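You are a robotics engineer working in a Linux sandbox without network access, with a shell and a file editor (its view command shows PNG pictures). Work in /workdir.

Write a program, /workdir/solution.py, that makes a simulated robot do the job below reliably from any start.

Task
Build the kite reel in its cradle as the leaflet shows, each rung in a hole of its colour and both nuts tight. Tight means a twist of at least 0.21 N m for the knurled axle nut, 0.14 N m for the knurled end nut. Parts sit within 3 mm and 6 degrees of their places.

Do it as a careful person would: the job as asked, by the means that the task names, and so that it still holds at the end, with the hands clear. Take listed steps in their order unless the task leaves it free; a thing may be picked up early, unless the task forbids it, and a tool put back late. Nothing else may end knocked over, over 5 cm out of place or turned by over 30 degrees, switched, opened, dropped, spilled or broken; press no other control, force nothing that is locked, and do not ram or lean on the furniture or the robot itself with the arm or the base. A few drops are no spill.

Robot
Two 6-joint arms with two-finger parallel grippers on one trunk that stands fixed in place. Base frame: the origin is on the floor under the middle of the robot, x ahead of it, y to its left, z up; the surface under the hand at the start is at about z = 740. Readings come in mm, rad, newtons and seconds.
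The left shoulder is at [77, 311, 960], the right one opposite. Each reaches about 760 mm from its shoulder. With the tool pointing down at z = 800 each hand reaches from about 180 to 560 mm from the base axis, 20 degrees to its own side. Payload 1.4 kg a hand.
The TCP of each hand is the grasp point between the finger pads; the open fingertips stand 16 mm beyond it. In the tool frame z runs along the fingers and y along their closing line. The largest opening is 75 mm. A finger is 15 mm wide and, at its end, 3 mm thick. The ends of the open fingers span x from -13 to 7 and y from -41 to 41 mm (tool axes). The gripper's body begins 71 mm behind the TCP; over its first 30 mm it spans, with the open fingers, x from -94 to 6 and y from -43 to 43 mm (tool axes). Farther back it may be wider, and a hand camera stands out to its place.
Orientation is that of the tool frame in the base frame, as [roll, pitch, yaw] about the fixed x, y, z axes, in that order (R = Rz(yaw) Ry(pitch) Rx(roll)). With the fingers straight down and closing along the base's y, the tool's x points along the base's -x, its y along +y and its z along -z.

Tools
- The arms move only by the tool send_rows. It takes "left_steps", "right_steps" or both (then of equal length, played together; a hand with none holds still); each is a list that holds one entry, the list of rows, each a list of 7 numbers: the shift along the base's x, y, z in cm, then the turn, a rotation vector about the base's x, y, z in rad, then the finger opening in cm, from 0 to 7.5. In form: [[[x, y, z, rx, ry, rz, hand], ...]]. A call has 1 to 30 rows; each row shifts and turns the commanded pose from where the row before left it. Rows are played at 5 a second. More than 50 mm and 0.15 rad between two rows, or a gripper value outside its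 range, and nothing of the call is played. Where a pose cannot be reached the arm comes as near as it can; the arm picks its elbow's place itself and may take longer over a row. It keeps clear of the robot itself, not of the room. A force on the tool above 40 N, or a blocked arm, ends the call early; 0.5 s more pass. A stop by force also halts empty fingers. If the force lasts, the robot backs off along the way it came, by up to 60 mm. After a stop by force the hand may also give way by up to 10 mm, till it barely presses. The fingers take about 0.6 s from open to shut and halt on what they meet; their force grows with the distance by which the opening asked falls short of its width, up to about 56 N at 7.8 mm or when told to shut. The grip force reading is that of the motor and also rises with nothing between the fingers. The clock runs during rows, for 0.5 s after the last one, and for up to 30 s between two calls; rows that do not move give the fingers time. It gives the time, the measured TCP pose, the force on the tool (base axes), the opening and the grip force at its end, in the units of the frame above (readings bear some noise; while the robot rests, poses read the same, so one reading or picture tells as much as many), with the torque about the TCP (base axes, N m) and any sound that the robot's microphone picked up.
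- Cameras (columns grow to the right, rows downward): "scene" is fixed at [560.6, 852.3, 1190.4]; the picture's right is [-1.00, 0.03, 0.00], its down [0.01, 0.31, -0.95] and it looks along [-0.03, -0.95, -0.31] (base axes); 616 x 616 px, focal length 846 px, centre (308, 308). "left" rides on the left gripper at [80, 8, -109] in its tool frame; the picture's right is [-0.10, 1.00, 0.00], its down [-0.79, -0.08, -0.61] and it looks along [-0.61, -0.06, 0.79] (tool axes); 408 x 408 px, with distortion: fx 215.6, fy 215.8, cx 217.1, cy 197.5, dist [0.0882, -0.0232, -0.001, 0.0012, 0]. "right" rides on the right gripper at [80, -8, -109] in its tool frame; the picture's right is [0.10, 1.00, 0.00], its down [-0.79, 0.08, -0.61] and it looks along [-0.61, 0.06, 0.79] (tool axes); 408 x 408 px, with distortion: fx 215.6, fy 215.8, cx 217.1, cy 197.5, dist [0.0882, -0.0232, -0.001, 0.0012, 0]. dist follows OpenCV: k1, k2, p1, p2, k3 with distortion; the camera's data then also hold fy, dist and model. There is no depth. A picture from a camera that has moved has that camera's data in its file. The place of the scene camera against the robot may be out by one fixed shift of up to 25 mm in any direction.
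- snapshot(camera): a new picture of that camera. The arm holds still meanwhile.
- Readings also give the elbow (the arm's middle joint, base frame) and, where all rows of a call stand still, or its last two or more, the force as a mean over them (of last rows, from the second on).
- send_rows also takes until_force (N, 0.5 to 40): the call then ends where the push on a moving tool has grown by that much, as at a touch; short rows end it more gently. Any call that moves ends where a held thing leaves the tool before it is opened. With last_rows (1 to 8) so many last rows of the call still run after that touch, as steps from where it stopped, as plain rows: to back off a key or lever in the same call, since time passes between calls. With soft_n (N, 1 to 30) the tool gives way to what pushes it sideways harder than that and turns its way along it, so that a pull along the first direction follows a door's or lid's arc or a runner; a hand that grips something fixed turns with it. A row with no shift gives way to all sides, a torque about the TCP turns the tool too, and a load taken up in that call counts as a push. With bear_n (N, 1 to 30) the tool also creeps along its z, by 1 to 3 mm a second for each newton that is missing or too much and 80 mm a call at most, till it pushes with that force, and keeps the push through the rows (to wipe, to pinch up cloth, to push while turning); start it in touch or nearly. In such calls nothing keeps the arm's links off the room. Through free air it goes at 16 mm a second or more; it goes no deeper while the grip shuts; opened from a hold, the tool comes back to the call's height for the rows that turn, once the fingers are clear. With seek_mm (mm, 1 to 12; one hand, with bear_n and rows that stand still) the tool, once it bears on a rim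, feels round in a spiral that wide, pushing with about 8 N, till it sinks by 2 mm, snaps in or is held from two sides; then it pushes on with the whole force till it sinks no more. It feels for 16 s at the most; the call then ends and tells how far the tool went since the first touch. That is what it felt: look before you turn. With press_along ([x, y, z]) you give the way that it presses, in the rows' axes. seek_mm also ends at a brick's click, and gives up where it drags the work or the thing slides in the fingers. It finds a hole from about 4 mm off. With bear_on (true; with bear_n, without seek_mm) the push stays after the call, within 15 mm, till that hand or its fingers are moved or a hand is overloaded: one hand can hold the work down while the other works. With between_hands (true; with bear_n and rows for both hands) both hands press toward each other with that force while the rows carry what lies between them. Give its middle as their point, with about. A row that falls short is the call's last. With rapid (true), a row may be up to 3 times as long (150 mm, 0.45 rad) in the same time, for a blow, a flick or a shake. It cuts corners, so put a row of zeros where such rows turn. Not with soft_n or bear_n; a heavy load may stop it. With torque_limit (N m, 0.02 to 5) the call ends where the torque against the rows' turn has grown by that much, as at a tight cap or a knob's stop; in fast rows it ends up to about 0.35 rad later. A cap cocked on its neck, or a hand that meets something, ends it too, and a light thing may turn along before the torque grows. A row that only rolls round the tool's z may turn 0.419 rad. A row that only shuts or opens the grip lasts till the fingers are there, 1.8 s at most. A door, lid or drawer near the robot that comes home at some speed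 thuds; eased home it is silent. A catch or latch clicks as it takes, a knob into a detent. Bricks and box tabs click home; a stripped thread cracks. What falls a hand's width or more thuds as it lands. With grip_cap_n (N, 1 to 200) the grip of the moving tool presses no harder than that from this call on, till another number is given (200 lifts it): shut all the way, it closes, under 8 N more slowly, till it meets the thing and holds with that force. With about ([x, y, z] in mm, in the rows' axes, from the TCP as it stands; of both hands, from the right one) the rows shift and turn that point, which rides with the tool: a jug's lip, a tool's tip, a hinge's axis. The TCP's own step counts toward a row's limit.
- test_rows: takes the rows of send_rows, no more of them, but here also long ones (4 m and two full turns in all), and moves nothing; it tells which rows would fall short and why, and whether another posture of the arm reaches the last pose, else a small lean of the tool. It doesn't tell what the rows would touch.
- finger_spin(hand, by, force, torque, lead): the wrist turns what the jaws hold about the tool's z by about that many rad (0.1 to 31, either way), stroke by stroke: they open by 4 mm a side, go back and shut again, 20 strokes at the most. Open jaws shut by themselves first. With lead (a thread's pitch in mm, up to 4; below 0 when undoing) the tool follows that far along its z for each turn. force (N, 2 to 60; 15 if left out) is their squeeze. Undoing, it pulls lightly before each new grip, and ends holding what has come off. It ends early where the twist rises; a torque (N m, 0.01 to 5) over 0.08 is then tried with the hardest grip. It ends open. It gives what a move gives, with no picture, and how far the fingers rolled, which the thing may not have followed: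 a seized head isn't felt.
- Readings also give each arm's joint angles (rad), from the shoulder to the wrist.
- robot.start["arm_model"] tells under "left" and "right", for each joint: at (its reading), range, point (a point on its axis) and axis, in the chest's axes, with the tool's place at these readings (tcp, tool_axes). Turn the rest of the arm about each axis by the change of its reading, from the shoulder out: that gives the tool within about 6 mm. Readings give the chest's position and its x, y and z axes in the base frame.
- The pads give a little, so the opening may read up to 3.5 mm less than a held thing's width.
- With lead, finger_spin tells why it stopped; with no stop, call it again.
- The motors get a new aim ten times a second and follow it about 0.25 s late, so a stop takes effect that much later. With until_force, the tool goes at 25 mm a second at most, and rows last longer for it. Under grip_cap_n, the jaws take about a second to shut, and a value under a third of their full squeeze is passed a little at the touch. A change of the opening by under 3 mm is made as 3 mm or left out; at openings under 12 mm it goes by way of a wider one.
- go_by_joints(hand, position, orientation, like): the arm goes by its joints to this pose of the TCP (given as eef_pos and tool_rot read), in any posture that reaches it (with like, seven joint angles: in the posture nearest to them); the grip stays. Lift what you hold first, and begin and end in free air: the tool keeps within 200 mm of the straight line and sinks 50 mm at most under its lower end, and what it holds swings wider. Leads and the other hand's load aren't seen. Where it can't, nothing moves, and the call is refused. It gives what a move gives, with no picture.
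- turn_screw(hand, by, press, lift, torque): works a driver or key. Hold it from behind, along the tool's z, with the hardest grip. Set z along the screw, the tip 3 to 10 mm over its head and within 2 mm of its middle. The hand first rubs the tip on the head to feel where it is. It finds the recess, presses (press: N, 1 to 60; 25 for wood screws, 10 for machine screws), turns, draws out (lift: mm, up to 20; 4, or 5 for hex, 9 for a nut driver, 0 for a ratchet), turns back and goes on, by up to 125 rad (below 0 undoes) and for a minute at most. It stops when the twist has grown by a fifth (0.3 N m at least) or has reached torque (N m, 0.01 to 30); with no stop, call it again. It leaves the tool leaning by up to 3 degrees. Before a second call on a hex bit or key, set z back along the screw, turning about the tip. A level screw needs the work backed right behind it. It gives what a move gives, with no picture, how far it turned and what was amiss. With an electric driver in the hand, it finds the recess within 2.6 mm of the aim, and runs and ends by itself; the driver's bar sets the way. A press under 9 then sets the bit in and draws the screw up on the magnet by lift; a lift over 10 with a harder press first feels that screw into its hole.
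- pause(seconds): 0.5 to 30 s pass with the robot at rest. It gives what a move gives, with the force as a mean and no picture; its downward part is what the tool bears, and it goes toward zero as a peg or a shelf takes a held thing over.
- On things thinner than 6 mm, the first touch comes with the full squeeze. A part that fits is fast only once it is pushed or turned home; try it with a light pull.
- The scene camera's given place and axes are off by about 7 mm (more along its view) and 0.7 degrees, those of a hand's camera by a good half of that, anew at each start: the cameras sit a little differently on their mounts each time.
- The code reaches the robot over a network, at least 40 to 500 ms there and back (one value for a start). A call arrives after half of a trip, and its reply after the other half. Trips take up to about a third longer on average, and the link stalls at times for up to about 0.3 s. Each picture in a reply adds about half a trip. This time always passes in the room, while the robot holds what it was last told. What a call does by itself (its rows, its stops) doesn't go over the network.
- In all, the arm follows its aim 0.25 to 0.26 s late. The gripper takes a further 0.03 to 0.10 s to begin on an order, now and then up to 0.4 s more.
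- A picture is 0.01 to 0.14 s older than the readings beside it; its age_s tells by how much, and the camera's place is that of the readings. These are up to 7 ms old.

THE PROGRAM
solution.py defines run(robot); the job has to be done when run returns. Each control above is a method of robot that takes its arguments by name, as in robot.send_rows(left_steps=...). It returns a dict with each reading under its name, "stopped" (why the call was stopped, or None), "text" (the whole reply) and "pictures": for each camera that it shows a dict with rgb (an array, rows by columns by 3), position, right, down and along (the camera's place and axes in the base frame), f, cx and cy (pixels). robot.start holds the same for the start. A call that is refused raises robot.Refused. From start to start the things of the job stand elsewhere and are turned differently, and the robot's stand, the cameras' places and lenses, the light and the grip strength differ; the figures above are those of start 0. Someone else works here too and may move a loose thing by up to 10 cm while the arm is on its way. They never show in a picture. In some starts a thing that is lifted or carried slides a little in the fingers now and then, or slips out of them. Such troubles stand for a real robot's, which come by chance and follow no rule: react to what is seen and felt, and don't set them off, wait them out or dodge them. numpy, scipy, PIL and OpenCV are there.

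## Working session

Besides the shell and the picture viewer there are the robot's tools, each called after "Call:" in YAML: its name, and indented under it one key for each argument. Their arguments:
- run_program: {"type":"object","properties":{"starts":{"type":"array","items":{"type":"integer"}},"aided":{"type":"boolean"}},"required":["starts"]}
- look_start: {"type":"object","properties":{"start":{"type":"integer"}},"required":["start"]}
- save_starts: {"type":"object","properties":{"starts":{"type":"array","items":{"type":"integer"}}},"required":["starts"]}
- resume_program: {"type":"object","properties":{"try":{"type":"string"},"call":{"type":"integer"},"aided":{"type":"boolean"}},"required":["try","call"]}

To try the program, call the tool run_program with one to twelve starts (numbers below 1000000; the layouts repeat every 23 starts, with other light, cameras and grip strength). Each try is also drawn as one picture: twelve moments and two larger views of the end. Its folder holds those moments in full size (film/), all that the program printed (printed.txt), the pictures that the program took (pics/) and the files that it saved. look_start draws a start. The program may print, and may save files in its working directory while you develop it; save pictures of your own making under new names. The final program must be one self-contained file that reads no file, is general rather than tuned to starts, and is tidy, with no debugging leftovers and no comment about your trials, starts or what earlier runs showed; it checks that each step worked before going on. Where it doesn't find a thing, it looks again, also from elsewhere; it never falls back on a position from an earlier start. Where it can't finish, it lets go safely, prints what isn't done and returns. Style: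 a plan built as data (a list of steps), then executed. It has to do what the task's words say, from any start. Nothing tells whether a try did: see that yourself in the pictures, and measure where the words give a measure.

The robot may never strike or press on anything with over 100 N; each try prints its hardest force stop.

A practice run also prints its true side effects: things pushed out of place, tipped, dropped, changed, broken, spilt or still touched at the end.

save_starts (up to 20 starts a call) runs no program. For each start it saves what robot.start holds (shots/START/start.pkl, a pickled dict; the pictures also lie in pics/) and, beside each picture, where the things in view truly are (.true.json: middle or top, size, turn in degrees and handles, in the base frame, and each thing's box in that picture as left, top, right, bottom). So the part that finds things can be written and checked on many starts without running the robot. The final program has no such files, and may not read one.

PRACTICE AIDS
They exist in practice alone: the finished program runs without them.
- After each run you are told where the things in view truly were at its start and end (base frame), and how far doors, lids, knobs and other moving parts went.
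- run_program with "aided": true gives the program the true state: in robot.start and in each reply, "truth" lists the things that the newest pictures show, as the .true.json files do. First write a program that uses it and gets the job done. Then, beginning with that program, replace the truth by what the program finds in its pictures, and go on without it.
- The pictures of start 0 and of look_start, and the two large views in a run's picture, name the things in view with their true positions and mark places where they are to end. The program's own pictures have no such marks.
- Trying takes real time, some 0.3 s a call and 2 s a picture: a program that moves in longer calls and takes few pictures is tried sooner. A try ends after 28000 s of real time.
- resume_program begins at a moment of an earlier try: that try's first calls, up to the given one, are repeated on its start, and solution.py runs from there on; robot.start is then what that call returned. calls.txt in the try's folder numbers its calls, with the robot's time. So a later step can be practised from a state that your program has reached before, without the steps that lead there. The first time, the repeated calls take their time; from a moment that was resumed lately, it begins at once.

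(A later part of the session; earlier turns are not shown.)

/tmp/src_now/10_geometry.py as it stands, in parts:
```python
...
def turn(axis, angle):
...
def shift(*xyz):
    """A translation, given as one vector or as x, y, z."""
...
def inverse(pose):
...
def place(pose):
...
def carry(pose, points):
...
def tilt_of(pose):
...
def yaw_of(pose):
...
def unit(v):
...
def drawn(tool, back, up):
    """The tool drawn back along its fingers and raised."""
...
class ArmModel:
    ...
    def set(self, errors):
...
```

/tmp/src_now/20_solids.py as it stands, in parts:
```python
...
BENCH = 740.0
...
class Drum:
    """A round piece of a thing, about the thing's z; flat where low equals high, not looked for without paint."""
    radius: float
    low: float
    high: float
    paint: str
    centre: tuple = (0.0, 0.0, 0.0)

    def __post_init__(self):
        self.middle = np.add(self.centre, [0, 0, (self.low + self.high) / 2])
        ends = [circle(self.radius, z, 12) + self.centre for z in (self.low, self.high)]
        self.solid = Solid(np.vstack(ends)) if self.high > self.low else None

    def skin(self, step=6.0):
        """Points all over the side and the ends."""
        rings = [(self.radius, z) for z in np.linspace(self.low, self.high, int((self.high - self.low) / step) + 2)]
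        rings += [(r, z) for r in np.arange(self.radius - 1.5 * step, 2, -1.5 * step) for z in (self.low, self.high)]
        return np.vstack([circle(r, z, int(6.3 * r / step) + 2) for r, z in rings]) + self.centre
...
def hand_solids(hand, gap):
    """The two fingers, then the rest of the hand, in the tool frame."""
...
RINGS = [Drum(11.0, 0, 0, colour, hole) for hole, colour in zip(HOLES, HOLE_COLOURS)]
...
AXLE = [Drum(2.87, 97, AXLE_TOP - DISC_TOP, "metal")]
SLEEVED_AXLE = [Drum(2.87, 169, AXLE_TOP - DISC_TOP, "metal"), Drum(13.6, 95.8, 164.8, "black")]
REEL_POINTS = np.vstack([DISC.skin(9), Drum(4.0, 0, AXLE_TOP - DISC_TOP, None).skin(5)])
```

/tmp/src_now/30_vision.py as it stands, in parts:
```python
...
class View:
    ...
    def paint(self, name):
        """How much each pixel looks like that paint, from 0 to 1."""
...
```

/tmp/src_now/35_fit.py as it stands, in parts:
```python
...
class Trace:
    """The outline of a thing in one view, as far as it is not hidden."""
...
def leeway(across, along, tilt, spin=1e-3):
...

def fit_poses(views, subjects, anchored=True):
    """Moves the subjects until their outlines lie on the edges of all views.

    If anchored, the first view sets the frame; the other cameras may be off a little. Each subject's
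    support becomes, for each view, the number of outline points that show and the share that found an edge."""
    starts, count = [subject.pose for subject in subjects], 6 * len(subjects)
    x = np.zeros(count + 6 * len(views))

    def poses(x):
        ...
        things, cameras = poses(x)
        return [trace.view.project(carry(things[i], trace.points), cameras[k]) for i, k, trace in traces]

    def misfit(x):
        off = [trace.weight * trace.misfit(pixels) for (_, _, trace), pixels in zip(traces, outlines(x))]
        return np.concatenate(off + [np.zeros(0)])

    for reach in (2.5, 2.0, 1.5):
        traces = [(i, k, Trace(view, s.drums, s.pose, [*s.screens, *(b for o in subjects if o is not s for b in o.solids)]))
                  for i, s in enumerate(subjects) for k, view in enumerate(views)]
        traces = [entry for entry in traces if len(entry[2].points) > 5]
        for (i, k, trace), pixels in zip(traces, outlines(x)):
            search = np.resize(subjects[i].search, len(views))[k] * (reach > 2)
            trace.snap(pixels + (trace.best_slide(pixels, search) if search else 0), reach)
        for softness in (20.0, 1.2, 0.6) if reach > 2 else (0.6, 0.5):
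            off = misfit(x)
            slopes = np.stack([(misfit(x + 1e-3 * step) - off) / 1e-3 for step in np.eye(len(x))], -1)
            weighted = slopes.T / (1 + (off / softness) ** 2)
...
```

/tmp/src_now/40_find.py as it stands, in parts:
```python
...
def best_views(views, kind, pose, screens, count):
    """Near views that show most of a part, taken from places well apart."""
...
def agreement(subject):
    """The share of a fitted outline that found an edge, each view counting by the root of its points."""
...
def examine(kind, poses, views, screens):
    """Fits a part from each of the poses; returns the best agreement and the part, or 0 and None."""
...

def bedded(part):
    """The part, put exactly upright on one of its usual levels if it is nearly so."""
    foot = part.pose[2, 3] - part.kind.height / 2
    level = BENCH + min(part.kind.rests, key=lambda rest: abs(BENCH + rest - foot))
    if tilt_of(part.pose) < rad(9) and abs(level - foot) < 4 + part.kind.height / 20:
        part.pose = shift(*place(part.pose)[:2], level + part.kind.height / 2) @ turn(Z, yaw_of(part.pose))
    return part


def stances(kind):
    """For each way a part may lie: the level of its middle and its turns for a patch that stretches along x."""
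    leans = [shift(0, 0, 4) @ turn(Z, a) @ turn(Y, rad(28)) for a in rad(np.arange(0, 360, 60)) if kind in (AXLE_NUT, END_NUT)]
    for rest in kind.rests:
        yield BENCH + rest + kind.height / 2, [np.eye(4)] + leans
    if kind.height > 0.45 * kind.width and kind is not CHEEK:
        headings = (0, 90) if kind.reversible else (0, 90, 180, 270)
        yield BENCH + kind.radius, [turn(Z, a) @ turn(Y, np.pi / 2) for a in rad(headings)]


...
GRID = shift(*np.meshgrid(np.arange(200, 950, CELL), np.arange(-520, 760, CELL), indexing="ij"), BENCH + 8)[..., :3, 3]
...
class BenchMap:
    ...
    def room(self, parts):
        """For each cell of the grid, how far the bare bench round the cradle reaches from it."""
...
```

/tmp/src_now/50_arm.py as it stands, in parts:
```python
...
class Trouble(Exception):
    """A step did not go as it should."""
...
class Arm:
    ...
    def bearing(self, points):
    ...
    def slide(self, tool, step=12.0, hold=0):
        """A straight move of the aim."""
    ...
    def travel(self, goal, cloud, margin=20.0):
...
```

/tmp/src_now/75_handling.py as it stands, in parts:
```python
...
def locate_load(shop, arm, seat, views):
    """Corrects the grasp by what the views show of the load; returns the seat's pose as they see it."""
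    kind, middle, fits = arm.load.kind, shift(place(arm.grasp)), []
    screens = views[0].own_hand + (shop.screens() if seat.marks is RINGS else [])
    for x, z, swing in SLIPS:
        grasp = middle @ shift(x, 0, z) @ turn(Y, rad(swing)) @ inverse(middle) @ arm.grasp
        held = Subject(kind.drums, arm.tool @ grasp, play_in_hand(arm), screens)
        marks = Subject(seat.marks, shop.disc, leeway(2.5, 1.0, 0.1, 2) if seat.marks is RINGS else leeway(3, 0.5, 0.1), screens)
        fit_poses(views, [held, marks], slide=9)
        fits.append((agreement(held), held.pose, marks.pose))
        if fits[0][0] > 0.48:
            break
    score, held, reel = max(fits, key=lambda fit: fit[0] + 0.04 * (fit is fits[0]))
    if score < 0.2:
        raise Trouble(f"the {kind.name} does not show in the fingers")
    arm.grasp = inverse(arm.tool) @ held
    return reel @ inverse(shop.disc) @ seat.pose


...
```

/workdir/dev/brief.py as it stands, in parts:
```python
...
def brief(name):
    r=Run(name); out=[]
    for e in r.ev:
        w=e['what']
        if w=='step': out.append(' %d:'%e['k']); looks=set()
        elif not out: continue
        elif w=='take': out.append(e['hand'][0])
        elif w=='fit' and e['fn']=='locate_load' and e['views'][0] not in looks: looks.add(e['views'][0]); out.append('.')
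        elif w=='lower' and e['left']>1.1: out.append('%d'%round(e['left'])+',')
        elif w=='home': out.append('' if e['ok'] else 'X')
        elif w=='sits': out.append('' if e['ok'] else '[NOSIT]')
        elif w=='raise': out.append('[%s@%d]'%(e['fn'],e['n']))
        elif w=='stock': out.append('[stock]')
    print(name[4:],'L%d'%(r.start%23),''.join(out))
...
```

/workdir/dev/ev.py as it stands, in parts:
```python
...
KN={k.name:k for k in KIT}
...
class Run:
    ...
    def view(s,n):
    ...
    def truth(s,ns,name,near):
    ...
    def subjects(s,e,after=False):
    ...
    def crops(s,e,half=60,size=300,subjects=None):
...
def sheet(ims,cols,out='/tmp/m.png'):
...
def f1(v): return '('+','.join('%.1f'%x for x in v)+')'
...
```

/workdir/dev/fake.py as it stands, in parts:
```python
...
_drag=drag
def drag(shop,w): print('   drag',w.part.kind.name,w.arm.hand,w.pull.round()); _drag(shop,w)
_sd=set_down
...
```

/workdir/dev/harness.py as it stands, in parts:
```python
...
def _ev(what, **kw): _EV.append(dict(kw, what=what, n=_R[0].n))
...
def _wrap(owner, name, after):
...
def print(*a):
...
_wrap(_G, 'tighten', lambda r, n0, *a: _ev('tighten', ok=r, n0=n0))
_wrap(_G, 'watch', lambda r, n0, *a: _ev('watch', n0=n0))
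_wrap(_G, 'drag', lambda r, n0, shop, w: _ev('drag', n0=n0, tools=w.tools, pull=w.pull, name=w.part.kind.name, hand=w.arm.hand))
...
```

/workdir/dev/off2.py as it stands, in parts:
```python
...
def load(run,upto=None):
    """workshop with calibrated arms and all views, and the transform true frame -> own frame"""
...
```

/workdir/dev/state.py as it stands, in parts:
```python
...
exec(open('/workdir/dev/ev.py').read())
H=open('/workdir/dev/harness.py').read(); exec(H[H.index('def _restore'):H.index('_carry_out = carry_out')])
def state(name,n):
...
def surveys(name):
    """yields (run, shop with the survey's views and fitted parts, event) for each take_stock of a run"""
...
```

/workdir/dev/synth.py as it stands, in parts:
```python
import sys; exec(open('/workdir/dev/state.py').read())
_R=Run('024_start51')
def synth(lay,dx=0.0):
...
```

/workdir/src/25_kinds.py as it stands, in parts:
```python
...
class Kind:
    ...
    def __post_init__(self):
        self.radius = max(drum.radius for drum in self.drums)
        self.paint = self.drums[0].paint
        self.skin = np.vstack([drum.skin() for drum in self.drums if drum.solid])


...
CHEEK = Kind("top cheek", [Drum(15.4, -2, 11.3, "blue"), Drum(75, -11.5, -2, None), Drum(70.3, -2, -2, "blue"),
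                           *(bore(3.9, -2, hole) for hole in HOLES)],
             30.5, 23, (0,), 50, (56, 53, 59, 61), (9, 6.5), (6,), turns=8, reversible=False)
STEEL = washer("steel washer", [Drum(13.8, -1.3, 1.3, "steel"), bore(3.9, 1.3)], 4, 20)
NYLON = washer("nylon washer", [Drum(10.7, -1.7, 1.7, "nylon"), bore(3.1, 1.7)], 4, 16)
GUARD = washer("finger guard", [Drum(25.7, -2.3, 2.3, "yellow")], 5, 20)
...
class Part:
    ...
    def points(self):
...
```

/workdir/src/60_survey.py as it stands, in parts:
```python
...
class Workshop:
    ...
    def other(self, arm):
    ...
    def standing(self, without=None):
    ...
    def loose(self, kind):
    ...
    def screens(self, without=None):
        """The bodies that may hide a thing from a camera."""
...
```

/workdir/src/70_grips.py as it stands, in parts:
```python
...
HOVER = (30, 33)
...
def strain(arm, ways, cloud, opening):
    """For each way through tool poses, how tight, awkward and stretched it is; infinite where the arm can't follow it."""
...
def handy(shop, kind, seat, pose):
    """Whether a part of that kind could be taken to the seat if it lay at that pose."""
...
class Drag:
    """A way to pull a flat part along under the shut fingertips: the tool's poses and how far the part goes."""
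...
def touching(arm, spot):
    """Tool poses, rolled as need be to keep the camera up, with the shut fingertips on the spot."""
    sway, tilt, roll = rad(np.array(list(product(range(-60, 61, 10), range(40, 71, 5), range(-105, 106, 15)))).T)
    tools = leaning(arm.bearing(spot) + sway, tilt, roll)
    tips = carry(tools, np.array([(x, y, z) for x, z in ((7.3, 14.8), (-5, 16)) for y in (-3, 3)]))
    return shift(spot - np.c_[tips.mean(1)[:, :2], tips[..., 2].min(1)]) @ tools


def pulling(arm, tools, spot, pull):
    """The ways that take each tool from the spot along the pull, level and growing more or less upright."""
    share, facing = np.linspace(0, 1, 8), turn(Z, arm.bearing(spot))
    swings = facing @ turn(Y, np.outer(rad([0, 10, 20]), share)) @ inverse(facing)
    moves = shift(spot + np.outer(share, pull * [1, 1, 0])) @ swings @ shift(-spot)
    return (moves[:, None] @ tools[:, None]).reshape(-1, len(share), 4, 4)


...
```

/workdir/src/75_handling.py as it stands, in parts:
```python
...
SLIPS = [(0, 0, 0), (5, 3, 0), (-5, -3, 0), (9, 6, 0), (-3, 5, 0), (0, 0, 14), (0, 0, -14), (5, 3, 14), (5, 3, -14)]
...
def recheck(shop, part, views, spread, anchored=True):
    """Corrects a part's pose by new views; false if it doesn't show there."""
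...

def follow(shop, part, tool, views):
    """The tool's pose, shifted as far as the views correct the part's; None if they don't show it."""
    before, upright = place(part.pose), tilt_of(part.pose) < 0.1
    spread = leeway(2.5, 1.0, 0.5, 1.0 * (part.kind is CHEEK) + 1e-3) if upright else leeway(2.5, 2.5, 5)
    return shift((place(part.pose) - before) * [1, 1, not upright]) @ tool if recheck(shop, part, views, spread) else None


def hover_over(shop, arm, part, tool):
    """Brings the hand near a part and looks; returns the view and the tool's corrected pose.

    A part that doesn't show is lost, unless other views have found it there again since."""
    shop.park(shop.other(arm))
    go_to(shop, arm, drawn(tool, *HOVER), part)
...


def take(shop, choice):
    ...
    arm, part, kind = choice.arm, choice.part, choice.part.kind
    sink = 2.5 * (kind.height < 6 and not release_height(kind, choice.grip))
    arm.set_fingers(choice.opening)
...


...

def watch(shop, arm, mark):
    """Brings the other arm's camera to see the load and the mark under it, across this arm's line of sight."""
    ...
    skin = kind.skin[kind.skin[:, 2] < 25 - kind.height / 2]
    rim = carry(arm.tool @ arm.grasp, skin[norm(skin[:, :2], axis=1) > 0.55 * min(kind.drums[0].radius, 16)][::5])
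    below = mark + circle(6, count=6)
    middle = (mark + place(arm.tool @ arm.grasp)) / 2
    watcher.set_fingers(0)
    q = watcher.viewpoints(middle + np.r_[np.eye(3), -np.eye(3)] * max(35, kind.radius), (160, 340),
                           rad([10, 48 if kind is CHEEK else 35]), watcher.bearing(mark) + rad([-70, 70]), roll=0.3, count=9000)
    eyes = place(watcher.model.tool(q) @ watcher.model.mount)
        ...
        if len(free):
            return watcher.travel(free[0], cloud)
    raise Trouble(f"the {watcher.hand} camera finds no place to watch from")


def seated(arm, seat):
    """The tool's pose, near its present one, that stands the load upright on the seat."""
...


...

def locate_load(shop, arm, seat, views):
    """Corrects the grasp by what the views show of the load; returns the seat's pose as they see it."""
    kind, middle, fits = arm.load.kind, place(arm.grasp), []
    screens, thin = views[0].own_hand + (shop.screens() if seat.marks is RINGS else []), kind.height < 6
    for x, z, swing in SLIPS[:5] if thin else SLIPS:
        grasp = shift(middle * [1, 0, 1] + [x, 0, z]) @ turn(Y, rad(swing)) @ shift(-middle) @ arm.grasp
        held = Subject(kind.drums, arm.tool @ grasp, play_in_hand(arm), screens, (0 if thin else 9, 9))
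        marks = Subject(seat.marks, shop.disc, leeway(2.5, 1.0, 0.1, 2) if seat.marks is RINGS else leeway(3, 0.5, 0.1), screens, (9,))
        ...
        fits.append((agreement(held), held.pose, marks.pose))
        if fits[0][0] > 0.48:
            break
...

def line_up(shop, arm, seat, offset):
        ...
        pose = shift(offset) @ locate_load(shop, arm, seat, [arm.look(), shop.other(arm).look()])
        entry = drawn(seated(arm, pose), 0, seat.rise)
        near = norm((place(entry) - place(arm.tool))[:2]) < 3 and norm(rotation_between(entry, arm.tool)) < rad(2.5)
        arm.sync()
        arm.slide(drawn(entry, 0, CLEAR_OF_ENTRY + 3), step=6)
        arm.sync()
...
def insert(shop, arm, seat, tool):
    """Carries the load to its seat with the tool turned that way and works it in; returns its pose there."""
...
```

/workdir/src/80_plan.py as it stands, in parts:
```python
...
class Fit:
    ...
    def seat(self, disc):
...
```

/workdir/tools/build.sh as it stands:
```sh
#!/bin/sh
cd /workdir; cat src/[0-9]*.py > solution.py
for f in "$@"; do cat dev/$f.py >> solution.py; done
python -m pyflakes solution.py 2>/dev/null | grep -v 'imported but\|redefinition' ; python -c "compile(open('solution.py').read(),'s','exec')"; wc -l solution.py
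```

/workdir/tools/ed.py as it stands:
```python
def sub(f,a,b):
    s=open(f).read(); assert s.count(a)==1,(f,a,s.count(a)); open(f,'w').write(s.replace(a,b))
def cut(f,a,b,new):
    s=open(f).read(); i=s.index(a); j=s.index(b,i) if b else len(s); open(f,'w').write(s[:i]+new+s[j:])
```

View /tmp/m.png

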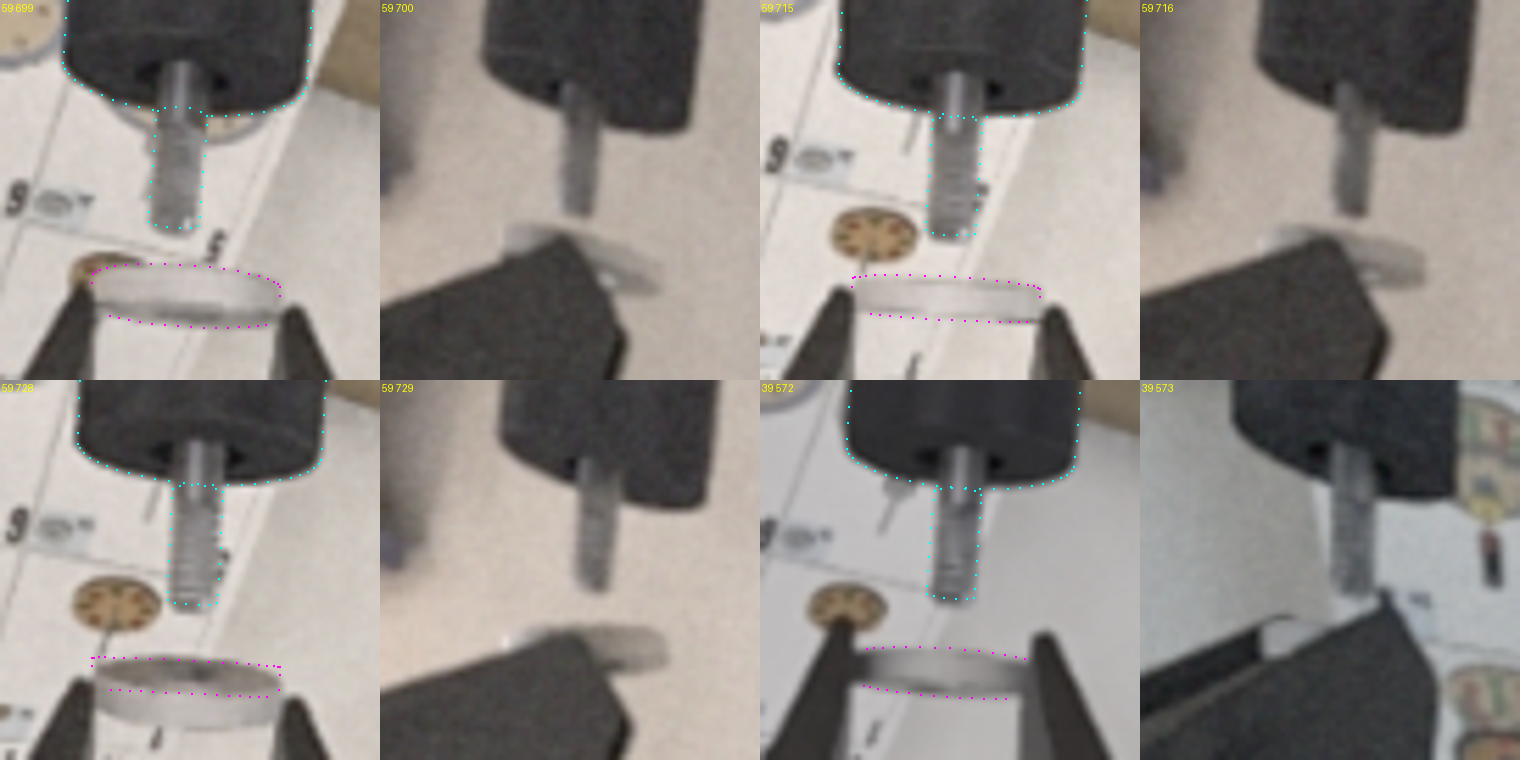

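```bash
cd /workdir; cat > /tmp/e.py <<'E'
import sys; sys.path.insert(0,'/workdir/tools')
from ed import *
f='/workdir/src/20_solids.py'
sub(f,'''    """A round piece of a thing, about the thing's z; flat where low equals high, not looked for without paint."""''','''    """A round piece of a thing, about the thing's z; flat where low equals high, not looked for without paint.

    One that sits with play only serves to find the thing roughly."""''')
sub(f,'''    centre: tuple = (0.0, 0.0, 0.0)

    def __post''','''    centre: tuple = (0.0, 0.0, 0.0)
    play: bool = False

    def __post''')
sub(f,'Drum(13.6, 95.8, 164.8, "black")]','Drum(13.6, 95.8, 164.8, "black", play=True)]')
f='/workdir/src/35_fit.py'
sub(f,'''        traces = [(i, k, Trace(view, s.drums, s.pose, [*s.screens, *(b for o in subjects if o is not s for b in o.solids)]))
''','''        traces = [(i, k, Trace(view, [drum for drum in s.drums if reach > 2 or not drum.play], s.pose,
                               [*s.screens, *(solid for other in subjects if other is not s for solid in other.solids)]))
''')
E
python /tmp/e.py; cat > /tmp/d.py <<'E'
exec(open('/workdir/dev/state.py').read())
class A: pass
for nm in ['026_start59','024_start39','024_start51','024_start58','024_start59','024_start61']:
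    r=Run(nm); seen=set()
    for e in r.ev:
        if e['what']=='fit' and e['fn']=='locate_load' and e['subjects'][0]['name'] in('nylon washer','end nut') and e['views'][0] not in seen:
            seen.add(e['views'][0]); V=[r.view(n) for n in e['views']]; u=e['subjects'][0]; kind=KN[u['name']]; t=r.truth(e['views'],u['name'],place(u['pose'])); out=[]
            tool=V[0].tool; g=inverse(tool)@u['before']; m=place(g)
            for play in (False,True):
                SLEEVED_AXLE[1].play=play
                S=r.subjects(e); S[0].search=(0,9) if kind.height<6 else (9,); fit_poses(V,S); out.append(S)
            line='%s %d %s true tilt %s axle shift %s sup %s'%(nm,e['n'],kind.name[:3],t and t['tilt'],f1(place(out[1][1].pose)-place(out[0][1].pose)),out[1][1].support.ravel().round(1))
            for sw in (0,12,-12) if kind is NYLON else ():
                S=r.subjects(e); S[0].search=(0,9); S[0].pose=tool@shift(m*[1,0,1])@turn(Y,rad(sw))@shift(-m)@g; fit_poses(V,S); line+=' | %.2f t%.0f'%(agreement(S[0]),np.degrees(tilt_of(S[0].pose)))
            print(line,flush=True)
E
python /tmp/d.py
```

```text
026_start59 700 nyl true tilt 1 axle shift (1.7,0.5,0.1) sup [26.   0.7 22.   0.5] | 0.76 t2 | 0.52 t16 | 0.71 t4
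026_start59 712 nyl true tilt 8 axle shift (1.7,1.0,-0.0) sup [26.   0.8 22.   0.6] | 0.73 t4 | 0.65 t12 | 0.18 t14
026_start59 716 nyl true tilt 5 axle shift (1.7,1.0,-0.3) sup [26.   0.6 22.   0.5] | 0.66 t2 | 0.66 t10 | 0.30 t6
026_start59 729 nyl true tilt 16 axle shift (1.5,1.0,-0.7) sup [26.   0.7 22.   0.6] | 0.47 t3 | 0.69 t19 | 0.56 t10
026_start59 733 nyl true tilt 13 axle shift (1.9,1.0,-0.4) sup [26.   0.6 22.   0.6] | 0.50 t2 | 0.68 t15 | 0.54 t13
026_start59 745 nyl true tilt 16 axle shift (2.1,1.2,0.1) sup [26.   0.8 22.   0.7] | 0.48 t2 | 0.53 t9 | 0.42 t3
026_start59 749 nyl true tilt 17 axle shift (2.1,0.7,0.1) sup [26.   0.7 22.   0.6] | 0.50 t1 | 0.78 t18 | 0.35 t4
026_start59 761 nyl true tilt 15 axle shift (2.3,1.1,-0.2) sup [26.   0.6 22.   0.6] | 0.40 t3 | 0.48 t6 | 0.33 t4
026_start59 769 nyl true tilt 15 axle shift (0.8,0.1,0.9) sup [18.   0.8  0.   0. ] | 0.30 t4 | 0.60 t13 | 0.35 t14
026_start59 788 end true tilt 0 axle shift (2.2,1.0,-0.7) sup [26.   0.7 22.   0.7]
026_start59 794 end true tilt 0 axle shift (2.3,1.4,-0.7) sup [12.   0.3  8.   0.6]
024_start39 569 nyl true tilt 1 axle shift (1.3,1.4,0.1) sup [26.   0.8 22.   0.6] | 0.69 t1 | 0.65 t12 | 0.66 t2
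024_start39 573 nyl true tilt 1 axle shift (2.2,2.1,0.1) sup [26.   0.8 22.   0.7] | 0.76 t1 | 0.68 t12 | 0.64 t3
024_start39 585 nyl true tilt 2 axle shift (2.1,2.0,-0.3) sup [26.   0.7 22.   0.7] | 0.68 t0 | 0.70 t10 | 0.71 t1
024_start39 589 nyl true tilt 6 axle shift (2.7,2.5,0.7) sup [26.   0.8 20.   0.8] | 0.62 t1 | 0.37 t13 | 0.52 t8
024_start39 601 nyl true tilt 6 axle shift (3.8,3.3,0.6) sup [26.   0.8 22.   0.7] | 0.66 t1 | 0.37 t12 | 0.52 t9
024_start39 612 nyl true tilt 6 axle shift (2.5,2.3,0.5) sup [26.   0.7 22.   0.7] | 0.65 t1 | 0.34 t9 | 0.47 t8
024_start39 616 nyl true tilt 6 axle shift (3.0,2.8,0.6) sup [26.   0.8 22.   0.7] | 0.61 t1 | 0.36 t11 | 0.56 t8
024_start39 628 nyl true tilt 6 axle shift (3.3,2.9,0.3) sup [26.   0.7 22.   0.7] | 0.61 t1 | 0.61 t1 | 0.51 t8
024_start39 632 nyl true tilt 6 axle shift (3.2,3.0,0.7) sup [26.   0.8 22.   0.8] | 0.61 t1 | 0.36 t10 | 0.51 t8
024_start39 644 nyl true tilt 6 axle shift (3.4,3.2,0.8) sup [26.   0.9 22.   0.7] | 0.63 t1 | 0.39 t10 | 0.64 t8
024_start39 648 nyl true tilt 6 axle shift (3.1,2.9,0.7) sup [26.   0.8 22.   0.7] | 0.66 t1 | 0.66 t1 | 0.58 t8
024_start39 659 nyl true tilt 6 axle shift (2.9,2.7,0.6) sup [26.   0.7 22.   0.7] | 0.64 t1 | 0.61 t1 | 0.57 t8
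024_start51 587 nyl true tilt 1 axle shift (2.4,0.8,-0.1) sup [26.   0.8 22.   0.7] | 0.59 t1 | 0.52 t13 | 0.19 t12
024_start51 591 nyl true tilt 1 axle shift (3.3,1.3,-0.5) sup [26.   0.8 22.   0.7] | 0.50 t1 | 0.48 t13 | 0.48 t2
024_start51 616 end true tilt 1 axle shift (2.3,1.5,-0.2) sup [26.   0.7 22.   0.6]
024_start51 623 end true tilt 0 axle shift (1.5,1.2,-0.9) sup [12.   0.4  8.   0.7]
024_start58 597 nyl true tilt 1 axle shift (2.1,1.6,-0.1) sup [26.   0.7 22.   0.7] | 0.53 t1 | 0.48 t15 | 0.39 t7
024_start58 601 nyl true tilt 6 axle shift (3.4,2.4,0.2) sup [26.   0.8 13.   0.6] | 0.63 t0 | 0.40 t9 | 0.66 t4
024_start58 626 end true tilt 0 axle shift (2.0,1.1,0.1) sup [26.   0.7 22.   0.7]
024_start58 630 end true tilt 1 axle shift (1.4,0.6,-0.1) sup [26.   0.5 22.   0.7]
024_start58 637 end true tilt 0 axle shift (1.0,0.6,-0.4) sup [12.   0.4  8.   0.8]
024_start59 590 nyl true tilt 1 axle shift (2.5,1.8,-0.5) sup [26.   0.6 22.   0.7] | 0.55 t0 | 0.55 t14 | 0.37 t8
024_start59 594 nyl true tilt 1 axle shift (2.0,1.4,-0.3) sup [26.   0.7 22.   0.7] | 0.61 t0 | 0.59 t10 | 0.22 t12
024_start59 650 end true tilt 1 axle shift (1.6,1.4,-0.6) sup [26.   0.8 22.   0.7]
024_start59 654 end true tilt 1 axle shift (2.0,1.7,-0.8) sup [26.   0.7 22.   0.7]
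024_start59 666 end true tilt 0 axle shift (2.4,1.7,-0.8) sup [18.   0.8 14.   0.7]
024_start59 669 end true tilt 0 axle shift (1.4,1.3,-0.6) sup [26.   0.6 22.   0.6]
024_start59 677 end true tilt 0 axle shift (1.5,1.4,-0.8) sup [10.   0.5  8.   0.7]
024_start61 595 nyl true tilt 2 axle shift (1.3,0.1,-0.7) sup [23.   0.7 14.   0.8] | 0.81 t1 | 0.73 t15 | 0.81 t1
024_start61 599 nyl true tilt 2 axle shift (1.1,0.1,-0.5) sup [26.   0.6 22.   0.7] | 0.72 t1 | 0.56 t15 | 0.54 t7
024_start61 626 end true tilt 1 axle shift (2.5,1.0,-0.8) sup [26.   0.7 16.   0.7]
024_start61 630 end true tilt 1 axle shift (1.7,0.6,-0.6) sup [26.   0.7 22.   0.7]
024_start61 636 end true tilt 0 axle shift (0.5,-0.4,-0.6) sup [12.   0.2  8.   0.7]
```

```bash
cd /workdir; cat > /tmp/d.py <<'E'
exec(open('/workdir/dev/state.py').read())
ims=[]
for nm in ['026_start59','024_start39','024_start51','024_start58','024_start59','024_start61']:
    r=Run(nm); seen=set(); line=nm
    for e in r.ev:
        if e['what']=='fit' and e['fn']=='locate_load' and e['subjects'][0]['name'] in('nylon washer','end nut') and e['views'][0] not in seen:
            seen.add(e['views'][0]); V=[r.view(n) for n in e['views']]; u=e['subjects'][0]; kind=KN[u['name']]; out=[]
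            if len(seen)>7 and kind is NYLON: continue
            for play in (False,True):
                SLEEVED_AXLE[1].play=play
                S=r.subjects(e); S[0].search=(0,9) if kind.height<6 else (9,); fit_poses(V,S); out.append((place(S[0].pose)-place(S[1].pose))[:2])
            line+=' | %d %s old%s new%s'%(e['n'],kind.name[:3],f1(out[0]),f1(out[1]))
        if e['what']=='work_in' and seen: line+=' W%.0f'%e['left']
    print(line)
E
python /tmp/d.py
```

```text
026_start59 | 700 nyl old(0.5,2.4) new(0.2,3.0) W14 | 712 nyl old(1.5,0.2) new(1.6,0.2) | 716 nyl old(0.1,-0.3) new(0.1,-0.0) W12 | 729 nyl old(0.1,-0.5) new(0.3,-0.2) | 733 nyl old(0.9,1.3) new(0.8,1.5) W14 | 745 nyl old(3.2,0.7) new(3.2,1.0) | 749 nyl old(-2.4,0.4) new(-2.5,1.1) W14 W-0 | 788 end old(-2.1,0.6) new(-2.2,0.8) W1 | 794 end old(0.2,-0.5) new(0.4,-0.7)
024_start39 | 569 nyl old(2.6,3.7) new(2.4,3.0) | 573 nyl old(-0.0,0.6) new(-0.2,-0.2) W11 | 585 nyl old(0.6,1.7) new(-0.3,0.8) | 589 nyl old(0.4,-1.8) new(-1.9,-3.9) W13 | 601 nyl old(-0.5,2.0) new(-3.2,-0.6) W13 | 612 nyl old(2.6,-0.7) new(2.1,-1.6) | 616 nyl old(-2.1,1.2) new(-5.1,-1.7) W12 W13 W13 W13
024_start51 | 587 nyl old(3.2,1.9) new(2.8,2.2) | 591 nyl old(0.3,0.4) new(-3.3,-0.9) W-1 | 616 end old(-0.5,-2.1) new(-0.6,-2.0) W-0 | 623 end old(-0.3,-0.3) new(-0.7,-0.5)
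024_start58 | 597 nyl old(2.9,4.8) new(2.3,4.3) | 601 nyl old(0.3,-0.7) new(-3.2,-3.1) W1 | 626 end old(-3.1,0.9) new(-3.2,0.8) | 630 end old(-0.5,0.3) new(-0.6,0.4) W-1 | 637 end old(-0.3,-0.2) new(0.2,-0.1)
024_start59 | 590 nyl old(1.6,3.8) new(-0.6,2.1) | 594 nyl old(0.0,-0.1) new(0.0,-0.2) W-1 | 650 end old(-3.3,0.8) new(-3.0,0.4) | 654 end old(-0.6,0.9) new(-0.6,0.5) W4 | 666 end old(0.3,0.3) new(0.2,-0.1) | 669 end old(1.1,0.7) new(1.3,0.4) W1 | 677 end old(-0.4,0.3) new(-0.1,0.1)
024_start61 | 595 nyl old(0.6,3.1) new(-0.3,3.1) | 599 nyl old(-0.5,-0.2) new(-1.1,0.2) W-1 | 626 end old(-4.4,-0.0) new(-4.9,0.3) | 630 end old(-0.3,-0.2) new(-0.7,0.1) W-1 | 636 end old(0.4,-0.4) new(0.9,0.6)
```

```bash
cd /workdir; cat > /tmp/e.py <<'E'
import sys; sys.path.insert(0,'/workdir/tools')
from ed import *
f='/workdir/src/20_solids.py'
sub(f,'''    """A round piece of a thing, about the thing's z; flat where low equals high, not looked for without paint.

    One that sits with play only serves to find the thing roughly."""''','''    """A round piece of a thing, about the thing's z; flat where low equals high, not looked for without paint."""''')
sub(f,'    play: bool = False\n','')
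sub(f,', play=True)]',')]')
f='/workdir/src/35_fit.py'
sub(f,'''        traces = [(i, k, Trace(view, [drum for drum in s.drums if reach > 2 or not drum.play], s.pose,
                               [*s.screens, *(solid for other in subjects if other is not s for solid in other.solids)]))
''','''        traces = [(i, k, Trace(view, s.drums, s.pose, [*s.screens, *(b for o in subjects if o is not s for b in o.solids)]))
''')
E
python /tmp/e.py; cat > /tmp/d.py <<'E'
exec(open('/workdir/dev/state.py').read())
src=open('/workdir/src/75_handling.py').read(); w=src[src.index('def watch('):src.index('def seated(')]
ims=[]
for nm in ['024_start39','024_start51','024_start58','024_start59','024_start61']:
    r=Run(nm)
    for e in r.ev:
        if e['what']!='watch': continue
        r,shop,step=state(nm,e['n0'])
        if step.kind not in (NYLON,STEEL): continue
        arm=[a for a in shop.arms if a.load][0]; seat=step.seat(shop.disc); mark=place(seat.pose) + [0, 0, seat.rise - step.kind.height / 2]
        f=[x for x in r.ev if x['what']=='fit' and x['n']>e['n']][0]; ims.append(r.crops(f,34,250)[1])
        line='%s %s %s'%(nm,step.kind.name,arm.hand)
        for lo in (10,-25):
            exec(w.replace('rad([10,','rad([%d,'%lo).replace('return watcher.travel(free[0], cloud)','k=np.abs(q-free[0]).sum(1).argmin(); return seen[0][k],seen[1][k],np.cross(rays,own)[k,2],rays[k]@own,norm(eyes[k]-mark),np.degrees(np.arcsin(unit(eyes[k]-mark)[2]))'))
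            shop.other(arm).opening=0
            line+=' | rim %.2f below %.2f cross %.2f dot %.2f d %.0f el %.0f'%watch(shop,arm,mark)
        print(line)
sheet(ims,5)
E
python /tmp/d.py
```

```text
024_start39 steel washer right | rim 0.29 below 0.67 cross 0.78 dot -0.63 d 197 el 12 | rim 0.43 below 1.00 cross 0.99 dot 0.10 d 175 el -21
024_start39 nylon washer right | rim 0.17 below 1.00 cross 0.87 dot 0.50 d 217 el 13 | rim 0.33 below 1.00 cross 1.00 dot -0.09 d 166 el -18
024_start51 steel washer right | rim 0.43 below 0.83 cross 1.00 dot -0.03 d 216 el 12 | rim 0.57 below 1.00 cross 0.99 dot -0.16 d 163 el -14
024_start51 nylon washer right | rim 0.17 below 1.00 cross 0.82 dot 0.58 d 202 el 15 | rim 0.33 below 1.00 cross 0.99 dot -0.16 d 173 el -22
024_start58 steel washer right | rim 0.43 below 1.00 cross 0.93 dot 0.37 d 248 el 13 | rim 0.71 below 1.00 cross 1.00 dot -0.01 d 162 el -12
024_start58 nylon washer right | rim 0.17 below 1.00 cross 0.94 dot 0.35 d 205 el 15 | rim 0.50 below 1.00 cross 0.83 dot -0.56 d 178 el -19
024_start59 steel washer right | rim 0.43 below 0.83 cross 0.85 dot 0.52 d 211 el 13 | rim 0.71 below 1.00 cross 0.99 dot 0.15 d 166 el -17
024_start59 nylon washer right | rim 0.33 below 1.00 cross 0.91 dot 0.41 d 224 el 13 | rim 0.67 below 1.00 cross 1.00 dot 0.09 d 163 el -16
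024_start61 steel washer left | rim 0.29 below 0.83 cross -0.76 dot 0.66 d 258 el 13 | rim 0.57 below 1.00 cross -0.96 dot 0.29 d 183 el -12
024_start61 nylon washer right | rim 0.33 below 0.67 cross 0.93 dot -0.38 d 231 el 12 | rim 0.50 below 1.00 cross 0.98 dot -0.19 d 168 el -3
```

View /tmp/m.png

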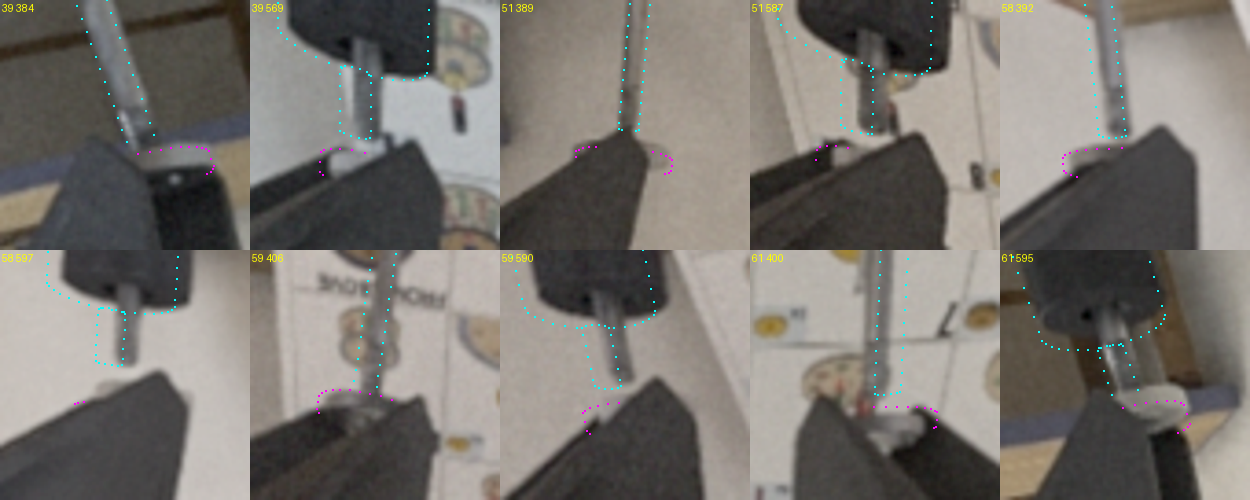

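```bash
cd /workdir; cat > /tmp/e.py <<'E'
import sys; sys.path.insert(0,'/workdir/tools')
from ed import *
f='/workdir/src/75_handling.py'
sub(f,'''    rim = carry(arm.tool @ arm.grasp, skin[norm(skin[:, :2], axis=1) > 0.55 * min(kind.drums[0].radius, 16)][::5])
''','''    rim = skin[norm(skin[:, :2], axis=1) > 0.55 * min(kind.drums[0].radius, 16)]
    rim = carry(arm.tool @ arm.grasp, rim[::1 + len(rim) // 25])
''')
sub(f,'''(160, 340),
                           rad([10, 48 if kind is CHEEK else 35]), watcher''','''(160, 340),
                           rad([-22 if kind.thin else 10, 48 if kind is CHEEK else 35]), watcher''')
sub(f,'''    screens, thin = views[0].own_hand + (shop.screens() if seat.marks is RINGS else []), kind.height < 6
    for x, z, swing in SLIPS[:5] if thin else SLIPS:
''','''    screens = views[0].own_hand + (shop.screens() if seat.marks is RINGS else [])
    for x, z, swing in SLIPS:
''')
sub(f,'(0 if thin else 9, 9)','(0 if kind.thin else 9, 9)')
sub(f,'if fits[0][0] > 0.48:','if fits[0][0] > 0.52:')
sub(f,'(kind.height < 6 and not release_height','(kind.thin and not release_height')
sub(f,'''        entry = drawn(seated(arm, pose), 0, seat.rise)
''','''        entry = drawn(seated(arm, pose), 0, seat.rise)
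        if tilt_of(arm.tool @ arm.grasp) > rad(11):
            raise Trouble(f"the {arm.load.kind.name} has swung in the fingers")
''')
cut(f,'def follow(','def hover_over(','''def follow(shop, part, tool, views):
    """The tool's pose, shifted as far as the views correct the part's; None if they don't show it."""
    before, level, upright = place(part.pose), bed_of(part), tilt_of(part.pose) < 0.1
    spread = leeway(2.5, 1.0, 0.5, 1.0 * (part.kind is CHEEK) + 1e-3) if upright else leeway(2.5, 2.5, 5)
    if not recheck(shop, part, views, spread):
        return None
    moved = place(part.pose) - before
    return shift(*moved[:2], bed_of(part) - level if upright else moved[2]) @ tool


''')
sub('/workdir/src/25_kinds.py','''        self.paint = self.drums[0].paint
''','''        self.paint, self.thin = self.drums[0].paint, self.height < 6
''')
cut('/workdir/src/40_find.py','def bedded(','def stances(','''def bed_of(part):
    """The nearest of the levels that such a part usually stands on."""
    levels = BENCH + np.array(part.kind.rests)
    return levels[np.abs(levels + part.kind.height / 2 - part.pose[2, 3]).argmin()]


def bedded(part):
    """The part, put exactly upright on its bed if it is nearly so."""
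    z = bed_of(part) + part.kind.height / 2
    if tilt_of(part.pose) < rad(9) and abs(z - part.pose[2, 3]) < 4 + part.kind.height / 20:
        part.pose = shift(*place(part.pose)[:2], z) @ turn(Z, yaw_of(part.pose))
    return part


''')
E
python /tmp/e.py; cat > /tmp/d.py <<'E'
exec(open('/workdir/dev/state.py').read())
for r,shop,e in surveys('026_start59'):
    p=shop.loose(NYLON)[0]; print(len(shop.views),place(p.pose),r.truth([v.n for v in shop.views],'nylon washer',place(p.pose))['at'])
    for z,x in ((757,412),(750,414),(742,416)):
        pose=shift(x,-305,z)
        for i in range(3):
            s,q=examine(NYLON,[pose],shop.views,shop.screens(p)); pose=q.pose; print('  ',z,'%.2f'%s,place(pose),end='')
        print()
    print([(v.n,v.hand,place(v.camera).round()) for v in best_views(shop.views,NYLON,p.pose,shop.screens(p),4)])
E
python /tmp/d.py
```

```text
12 [ 414.1 -304.2  750. ] [ 418.2 -306.3  742. ]
   757 0.86 [ 414.2 -305.6  749.7]   757 0.87 [ 415.1 -306.6  747.1]   757 0.87 [ 415.4 -307.   746.1]
   750 0.87 [ 415.  -306.5  747.2]   750 0.87 [ 415.4 -307.   746.2]   750 0.87 [ 415.5 -307.2  745.7]
   742 0.87 [ 415.9 -307.5  744.4]   742 0.87 [ 415.7 -307.5  745.1]   742 0.87 [ 415.7 -307.4  745.3]
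[(623, 'right', array([ 269., -302., 1133.])), (643, 'left', array([ 347.,  116., 1091.])), (641, 'left', array([ 218.,  207., 1128.]))]
12 [ 415.5 -307.8  742. ] [ 418.2 -306.3  742. ]
   757 0.88 [ 414.  -305.7  749.5]   757 0.88 [ 414.9 -306.7  746.8]   757 0.88 [ 415.2 -307.2  745.8]
   750 0.88 [ 414.8 -306.5  747. ]   750 0.88 [ 415.2 -307.1  745.9]   750 0.88 [ 415.3 -307.3  745.4]
   742 0.88 [ 415.7 -307.6  744.2]   742 0.88 [ 415.5 -307.6  744.8]   742 0.88 [ 415.5 -307.5  745. ]
[(663, 'right', array([ 268., -302., 1133.])), (682, 'left', array([ 347.,  116., 1092.])), (680, 'left', array([ 217.,  207., 1127.]))]
```

```bash
cd /workdir; cat > /tmp/e.py <<'E'
import sys; sys.path.insert(0,'/workdir/tools')
from ed import *
f='/workdir/src/70_grips.py'
cut(f,'def pulling(',None,'''def pulling(arm, spot, pull, cloud):
    """The easiest tool poses that take the fingertips from the spot along the pull, or None. The hand may rear up on the way."""
    tools = touching(arm, spot)
    cost = strain(arm, np.stack([tools, drawn(tools, 0, 8), drawn(tools, *HOVER)], -3), cloud, 0)
    tools = tools[np.argsort(cost)[:min(40, np.isfinite(cost).sum())]]
    share, facing = np.linspace(0, 1, 8), turn(Z, arm.bearing(spot))
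    swings = facing @ turn(Y, np.outer(rad([0, 10, 20]), share)) @ inverse(facing)
    moves = shift(spot + np.outer(share, pull * [1, 1, 0])) @ swings @ shift(-spot)
    ways = (moves[:, None] @ tools[:, None]).reshape(-1, len(share), 4, 4)
    cost = strain(arm, np.concatenate([drawn(ways[:, -1:], 0, pull[2]), ways, drawn(ways[:, -1:], 0, 25)], 1), cloud, 0)
    return shift(0, 0, share * pull[2]) @ ways[cost.argmin()] if np.isfinite(cost).any() else None


def choose_drag(shop, part):
    """A way to pull a flat part to a bare spot from which it can be lifted, or None.

    The fingertips press behind its middle, so that it tips late at an edge and its bore catches them if they slide."""
    kind, middle = part.kind, place(part.pose)
    spots = GRID[::3, ::3].reshape(-1, 3) + [0, 0, kind.height / 2 - 8]
    pulls = (spots - middle)[shop.bench.room(shop.standing(part))[::3, ::3].ravel() > kind.radius + 3]
    pulls = pulls[(norm(pulls, axis=1) > 30) & (norm(pulls, axis=1) < 150)]
    in_the_way = np.vstack([other.points() for other in shop.standing(part)] + [GRID[shop.bench.cradle]])
    in_the_way = in_the_way[in_the_way[:, 2] < middle[2] + kind.height] - middle
    for arm in sorted(shop.arms, key=lambda arm: norm(middle - place(arm.model.base))):
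        cloud, out = shop.cloud(arm, part), norm((middle + pulls - place(arm.model.base))[:, :2], axis=1)
        remote = np.where(out < 710, norm(pulls, axis=1) + 3 * np.maximum(out - 650, 0), np.inf)
        while np.isfinite(remote).any():
            pull = pulls[remote.argmin()]
            remote[norm(pulls - pull, axis=1) < 20] = np.inf
            if norm((in_the_way - np.linspace(0.2, 1, 9)[:, None, None] * pull)[..., :2], axis=-1).min() < kind.radius:
                continue
            spots = middle + [0, 0, kind.drums[0].high] - kind.radius * np.outer([0.55, 0.3, 0.05], unit(pull * [1, 1, 0]))
            tools = next((tools for spot in spots if (tools := pulling(arm, spot, pull, cloud)) is not None), None)
            if tools is not None and handy(shop, kind, None, shift(middle + pull)):
                return Drag(arm, part, tools, pull)
    return None
''')
sub('/workdir/dev/fake.py',"w.pull.round());","w.pull.round(),(carry(w.tools[0],np.array([[7.3,0,14.8]]))[0]-place(w.part.pose)).round());")
E
python /tmp/e.py; sh tools/build.sh;  (timeout 550 python dev/fake.py '[-1,13]' 2 20 14,-10 20,-10 & timeout 550 python dev/fake.py '[-1,10,13,15]' 17 2,-10; wait)
```

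```text
2071 solution.py
   drag finger guard left [-85.  19. -14.] [11. -8.  5.]
   relay finger guard left [668.  80. 742.] [428. 200. 742.]
   relay rubber sleeve right [750. -96. 775.] [ 620. -232.  775.]
2 -1:29 13:25 total 137 s 54 calls 11 pics cpu 37
17 -1:0 10:24 13:!no arm can bring the finger guard to its place 15:18 total 97 s 42 calls 12 pics cpu 38
   drag finger guard left [-91.  22. -14.] [8. 4. 6.]
20 -1:6 13:23 total 74 s 29 calls 7 pics cpu 7
   drag finger guard left [-91.  -5. -14.] [16.  6.  8.]
14,-10 -1:7 13:23 total 77 s 30 calls 7 pics cpu 8
   drag finger guard left [-103.   34.  -14.] [8. 4. 5.]
20,-10 -1:0 13:28 total 75 s 28 calls 7 pics cpu 12
   drag finger guard left [-85.  43. -14.] [6. 1. 4.]
   relay finger guard left [668. 104. 742.] [440. 224. 742.]
   relay rubber sleeve right [750. -96. 775.] [ 620. -232.  775.]
2,-10 -1:30 10:25 13:24 15:18 total 234 s 97 calls 23 pics cpu 28
```

```bash
cd /workdir; cat > /tmp/e.py <<'E'
import sys; sys.path.insert(0,'/workdir/tools')
from ed import *
f='/workdir/src/70_grips.py'
cut(f,'    tips = carry(tools, np.array([(x, y, z)','def pulling(','''    tips = carry(tools, np.vstack([finger.corners[:6] for finger in hand_solids(arm.hand, 0)[:2]]))
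    return shift(spot - tips[np.arange(len(tips)), tips[..., 2].argmin(1)]) @ tools


''')
sub('/workdir/dev/harness.py',"_wrap(_G, 'watch',","""_wring = wring; _PROBED = set()
def wring(arm, nut, stroke, thread, firm):
    if nut.kind.name not in _PROBED and _CFG.get('probe'): _PROBED.add(nut.kind.name); _ev('probe', stopped=_wring(arm, nut, stroke, thread, True))
    return _wring(arm, nut, stroke, thread, firm)
_wrap(_G, 'watch',""")
sub('/workdir/dev/brief.py',"        elif w=='stock':","        elif w in('drag','set_down','found'): out.append('<%s>'%w)\n        elif w=='probe': out.append('p%d'%e['stopped'])\n        elif w=='stock':")
E
python /tmp/e.py; echo '{"probe":1}' > dev/cfg.json; sh tools/build.sh;  (timeout 550 python dev/fake.py '[-1,13]' 20 & timeout 550 python dev/fake.py None 6; wait); sh tools/build.sh harness; rm -rf /tmp/src_027; cp -r src /tmp/src_027
```

```text
2071 solution.py
   drag finger guard left [-91.  22. -14.] [ 9. -1.  5.]
20 -1:6 13:23 total 74 s 29 calls 7 pics cpu 10
   relay axle nut right [ 451. -331.  752.] [ 404. -352.  747.]
6 -1:13 0:30 1:20 2:20 3:20 4:19 5:19 6:19 7:20 8:19 9:27 10:24 11:23 12:55 13:22 14:22 15:18 16:17 17:55 total 1230 s 462 calls 116 pics cpu 28
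2173 solution.py
```

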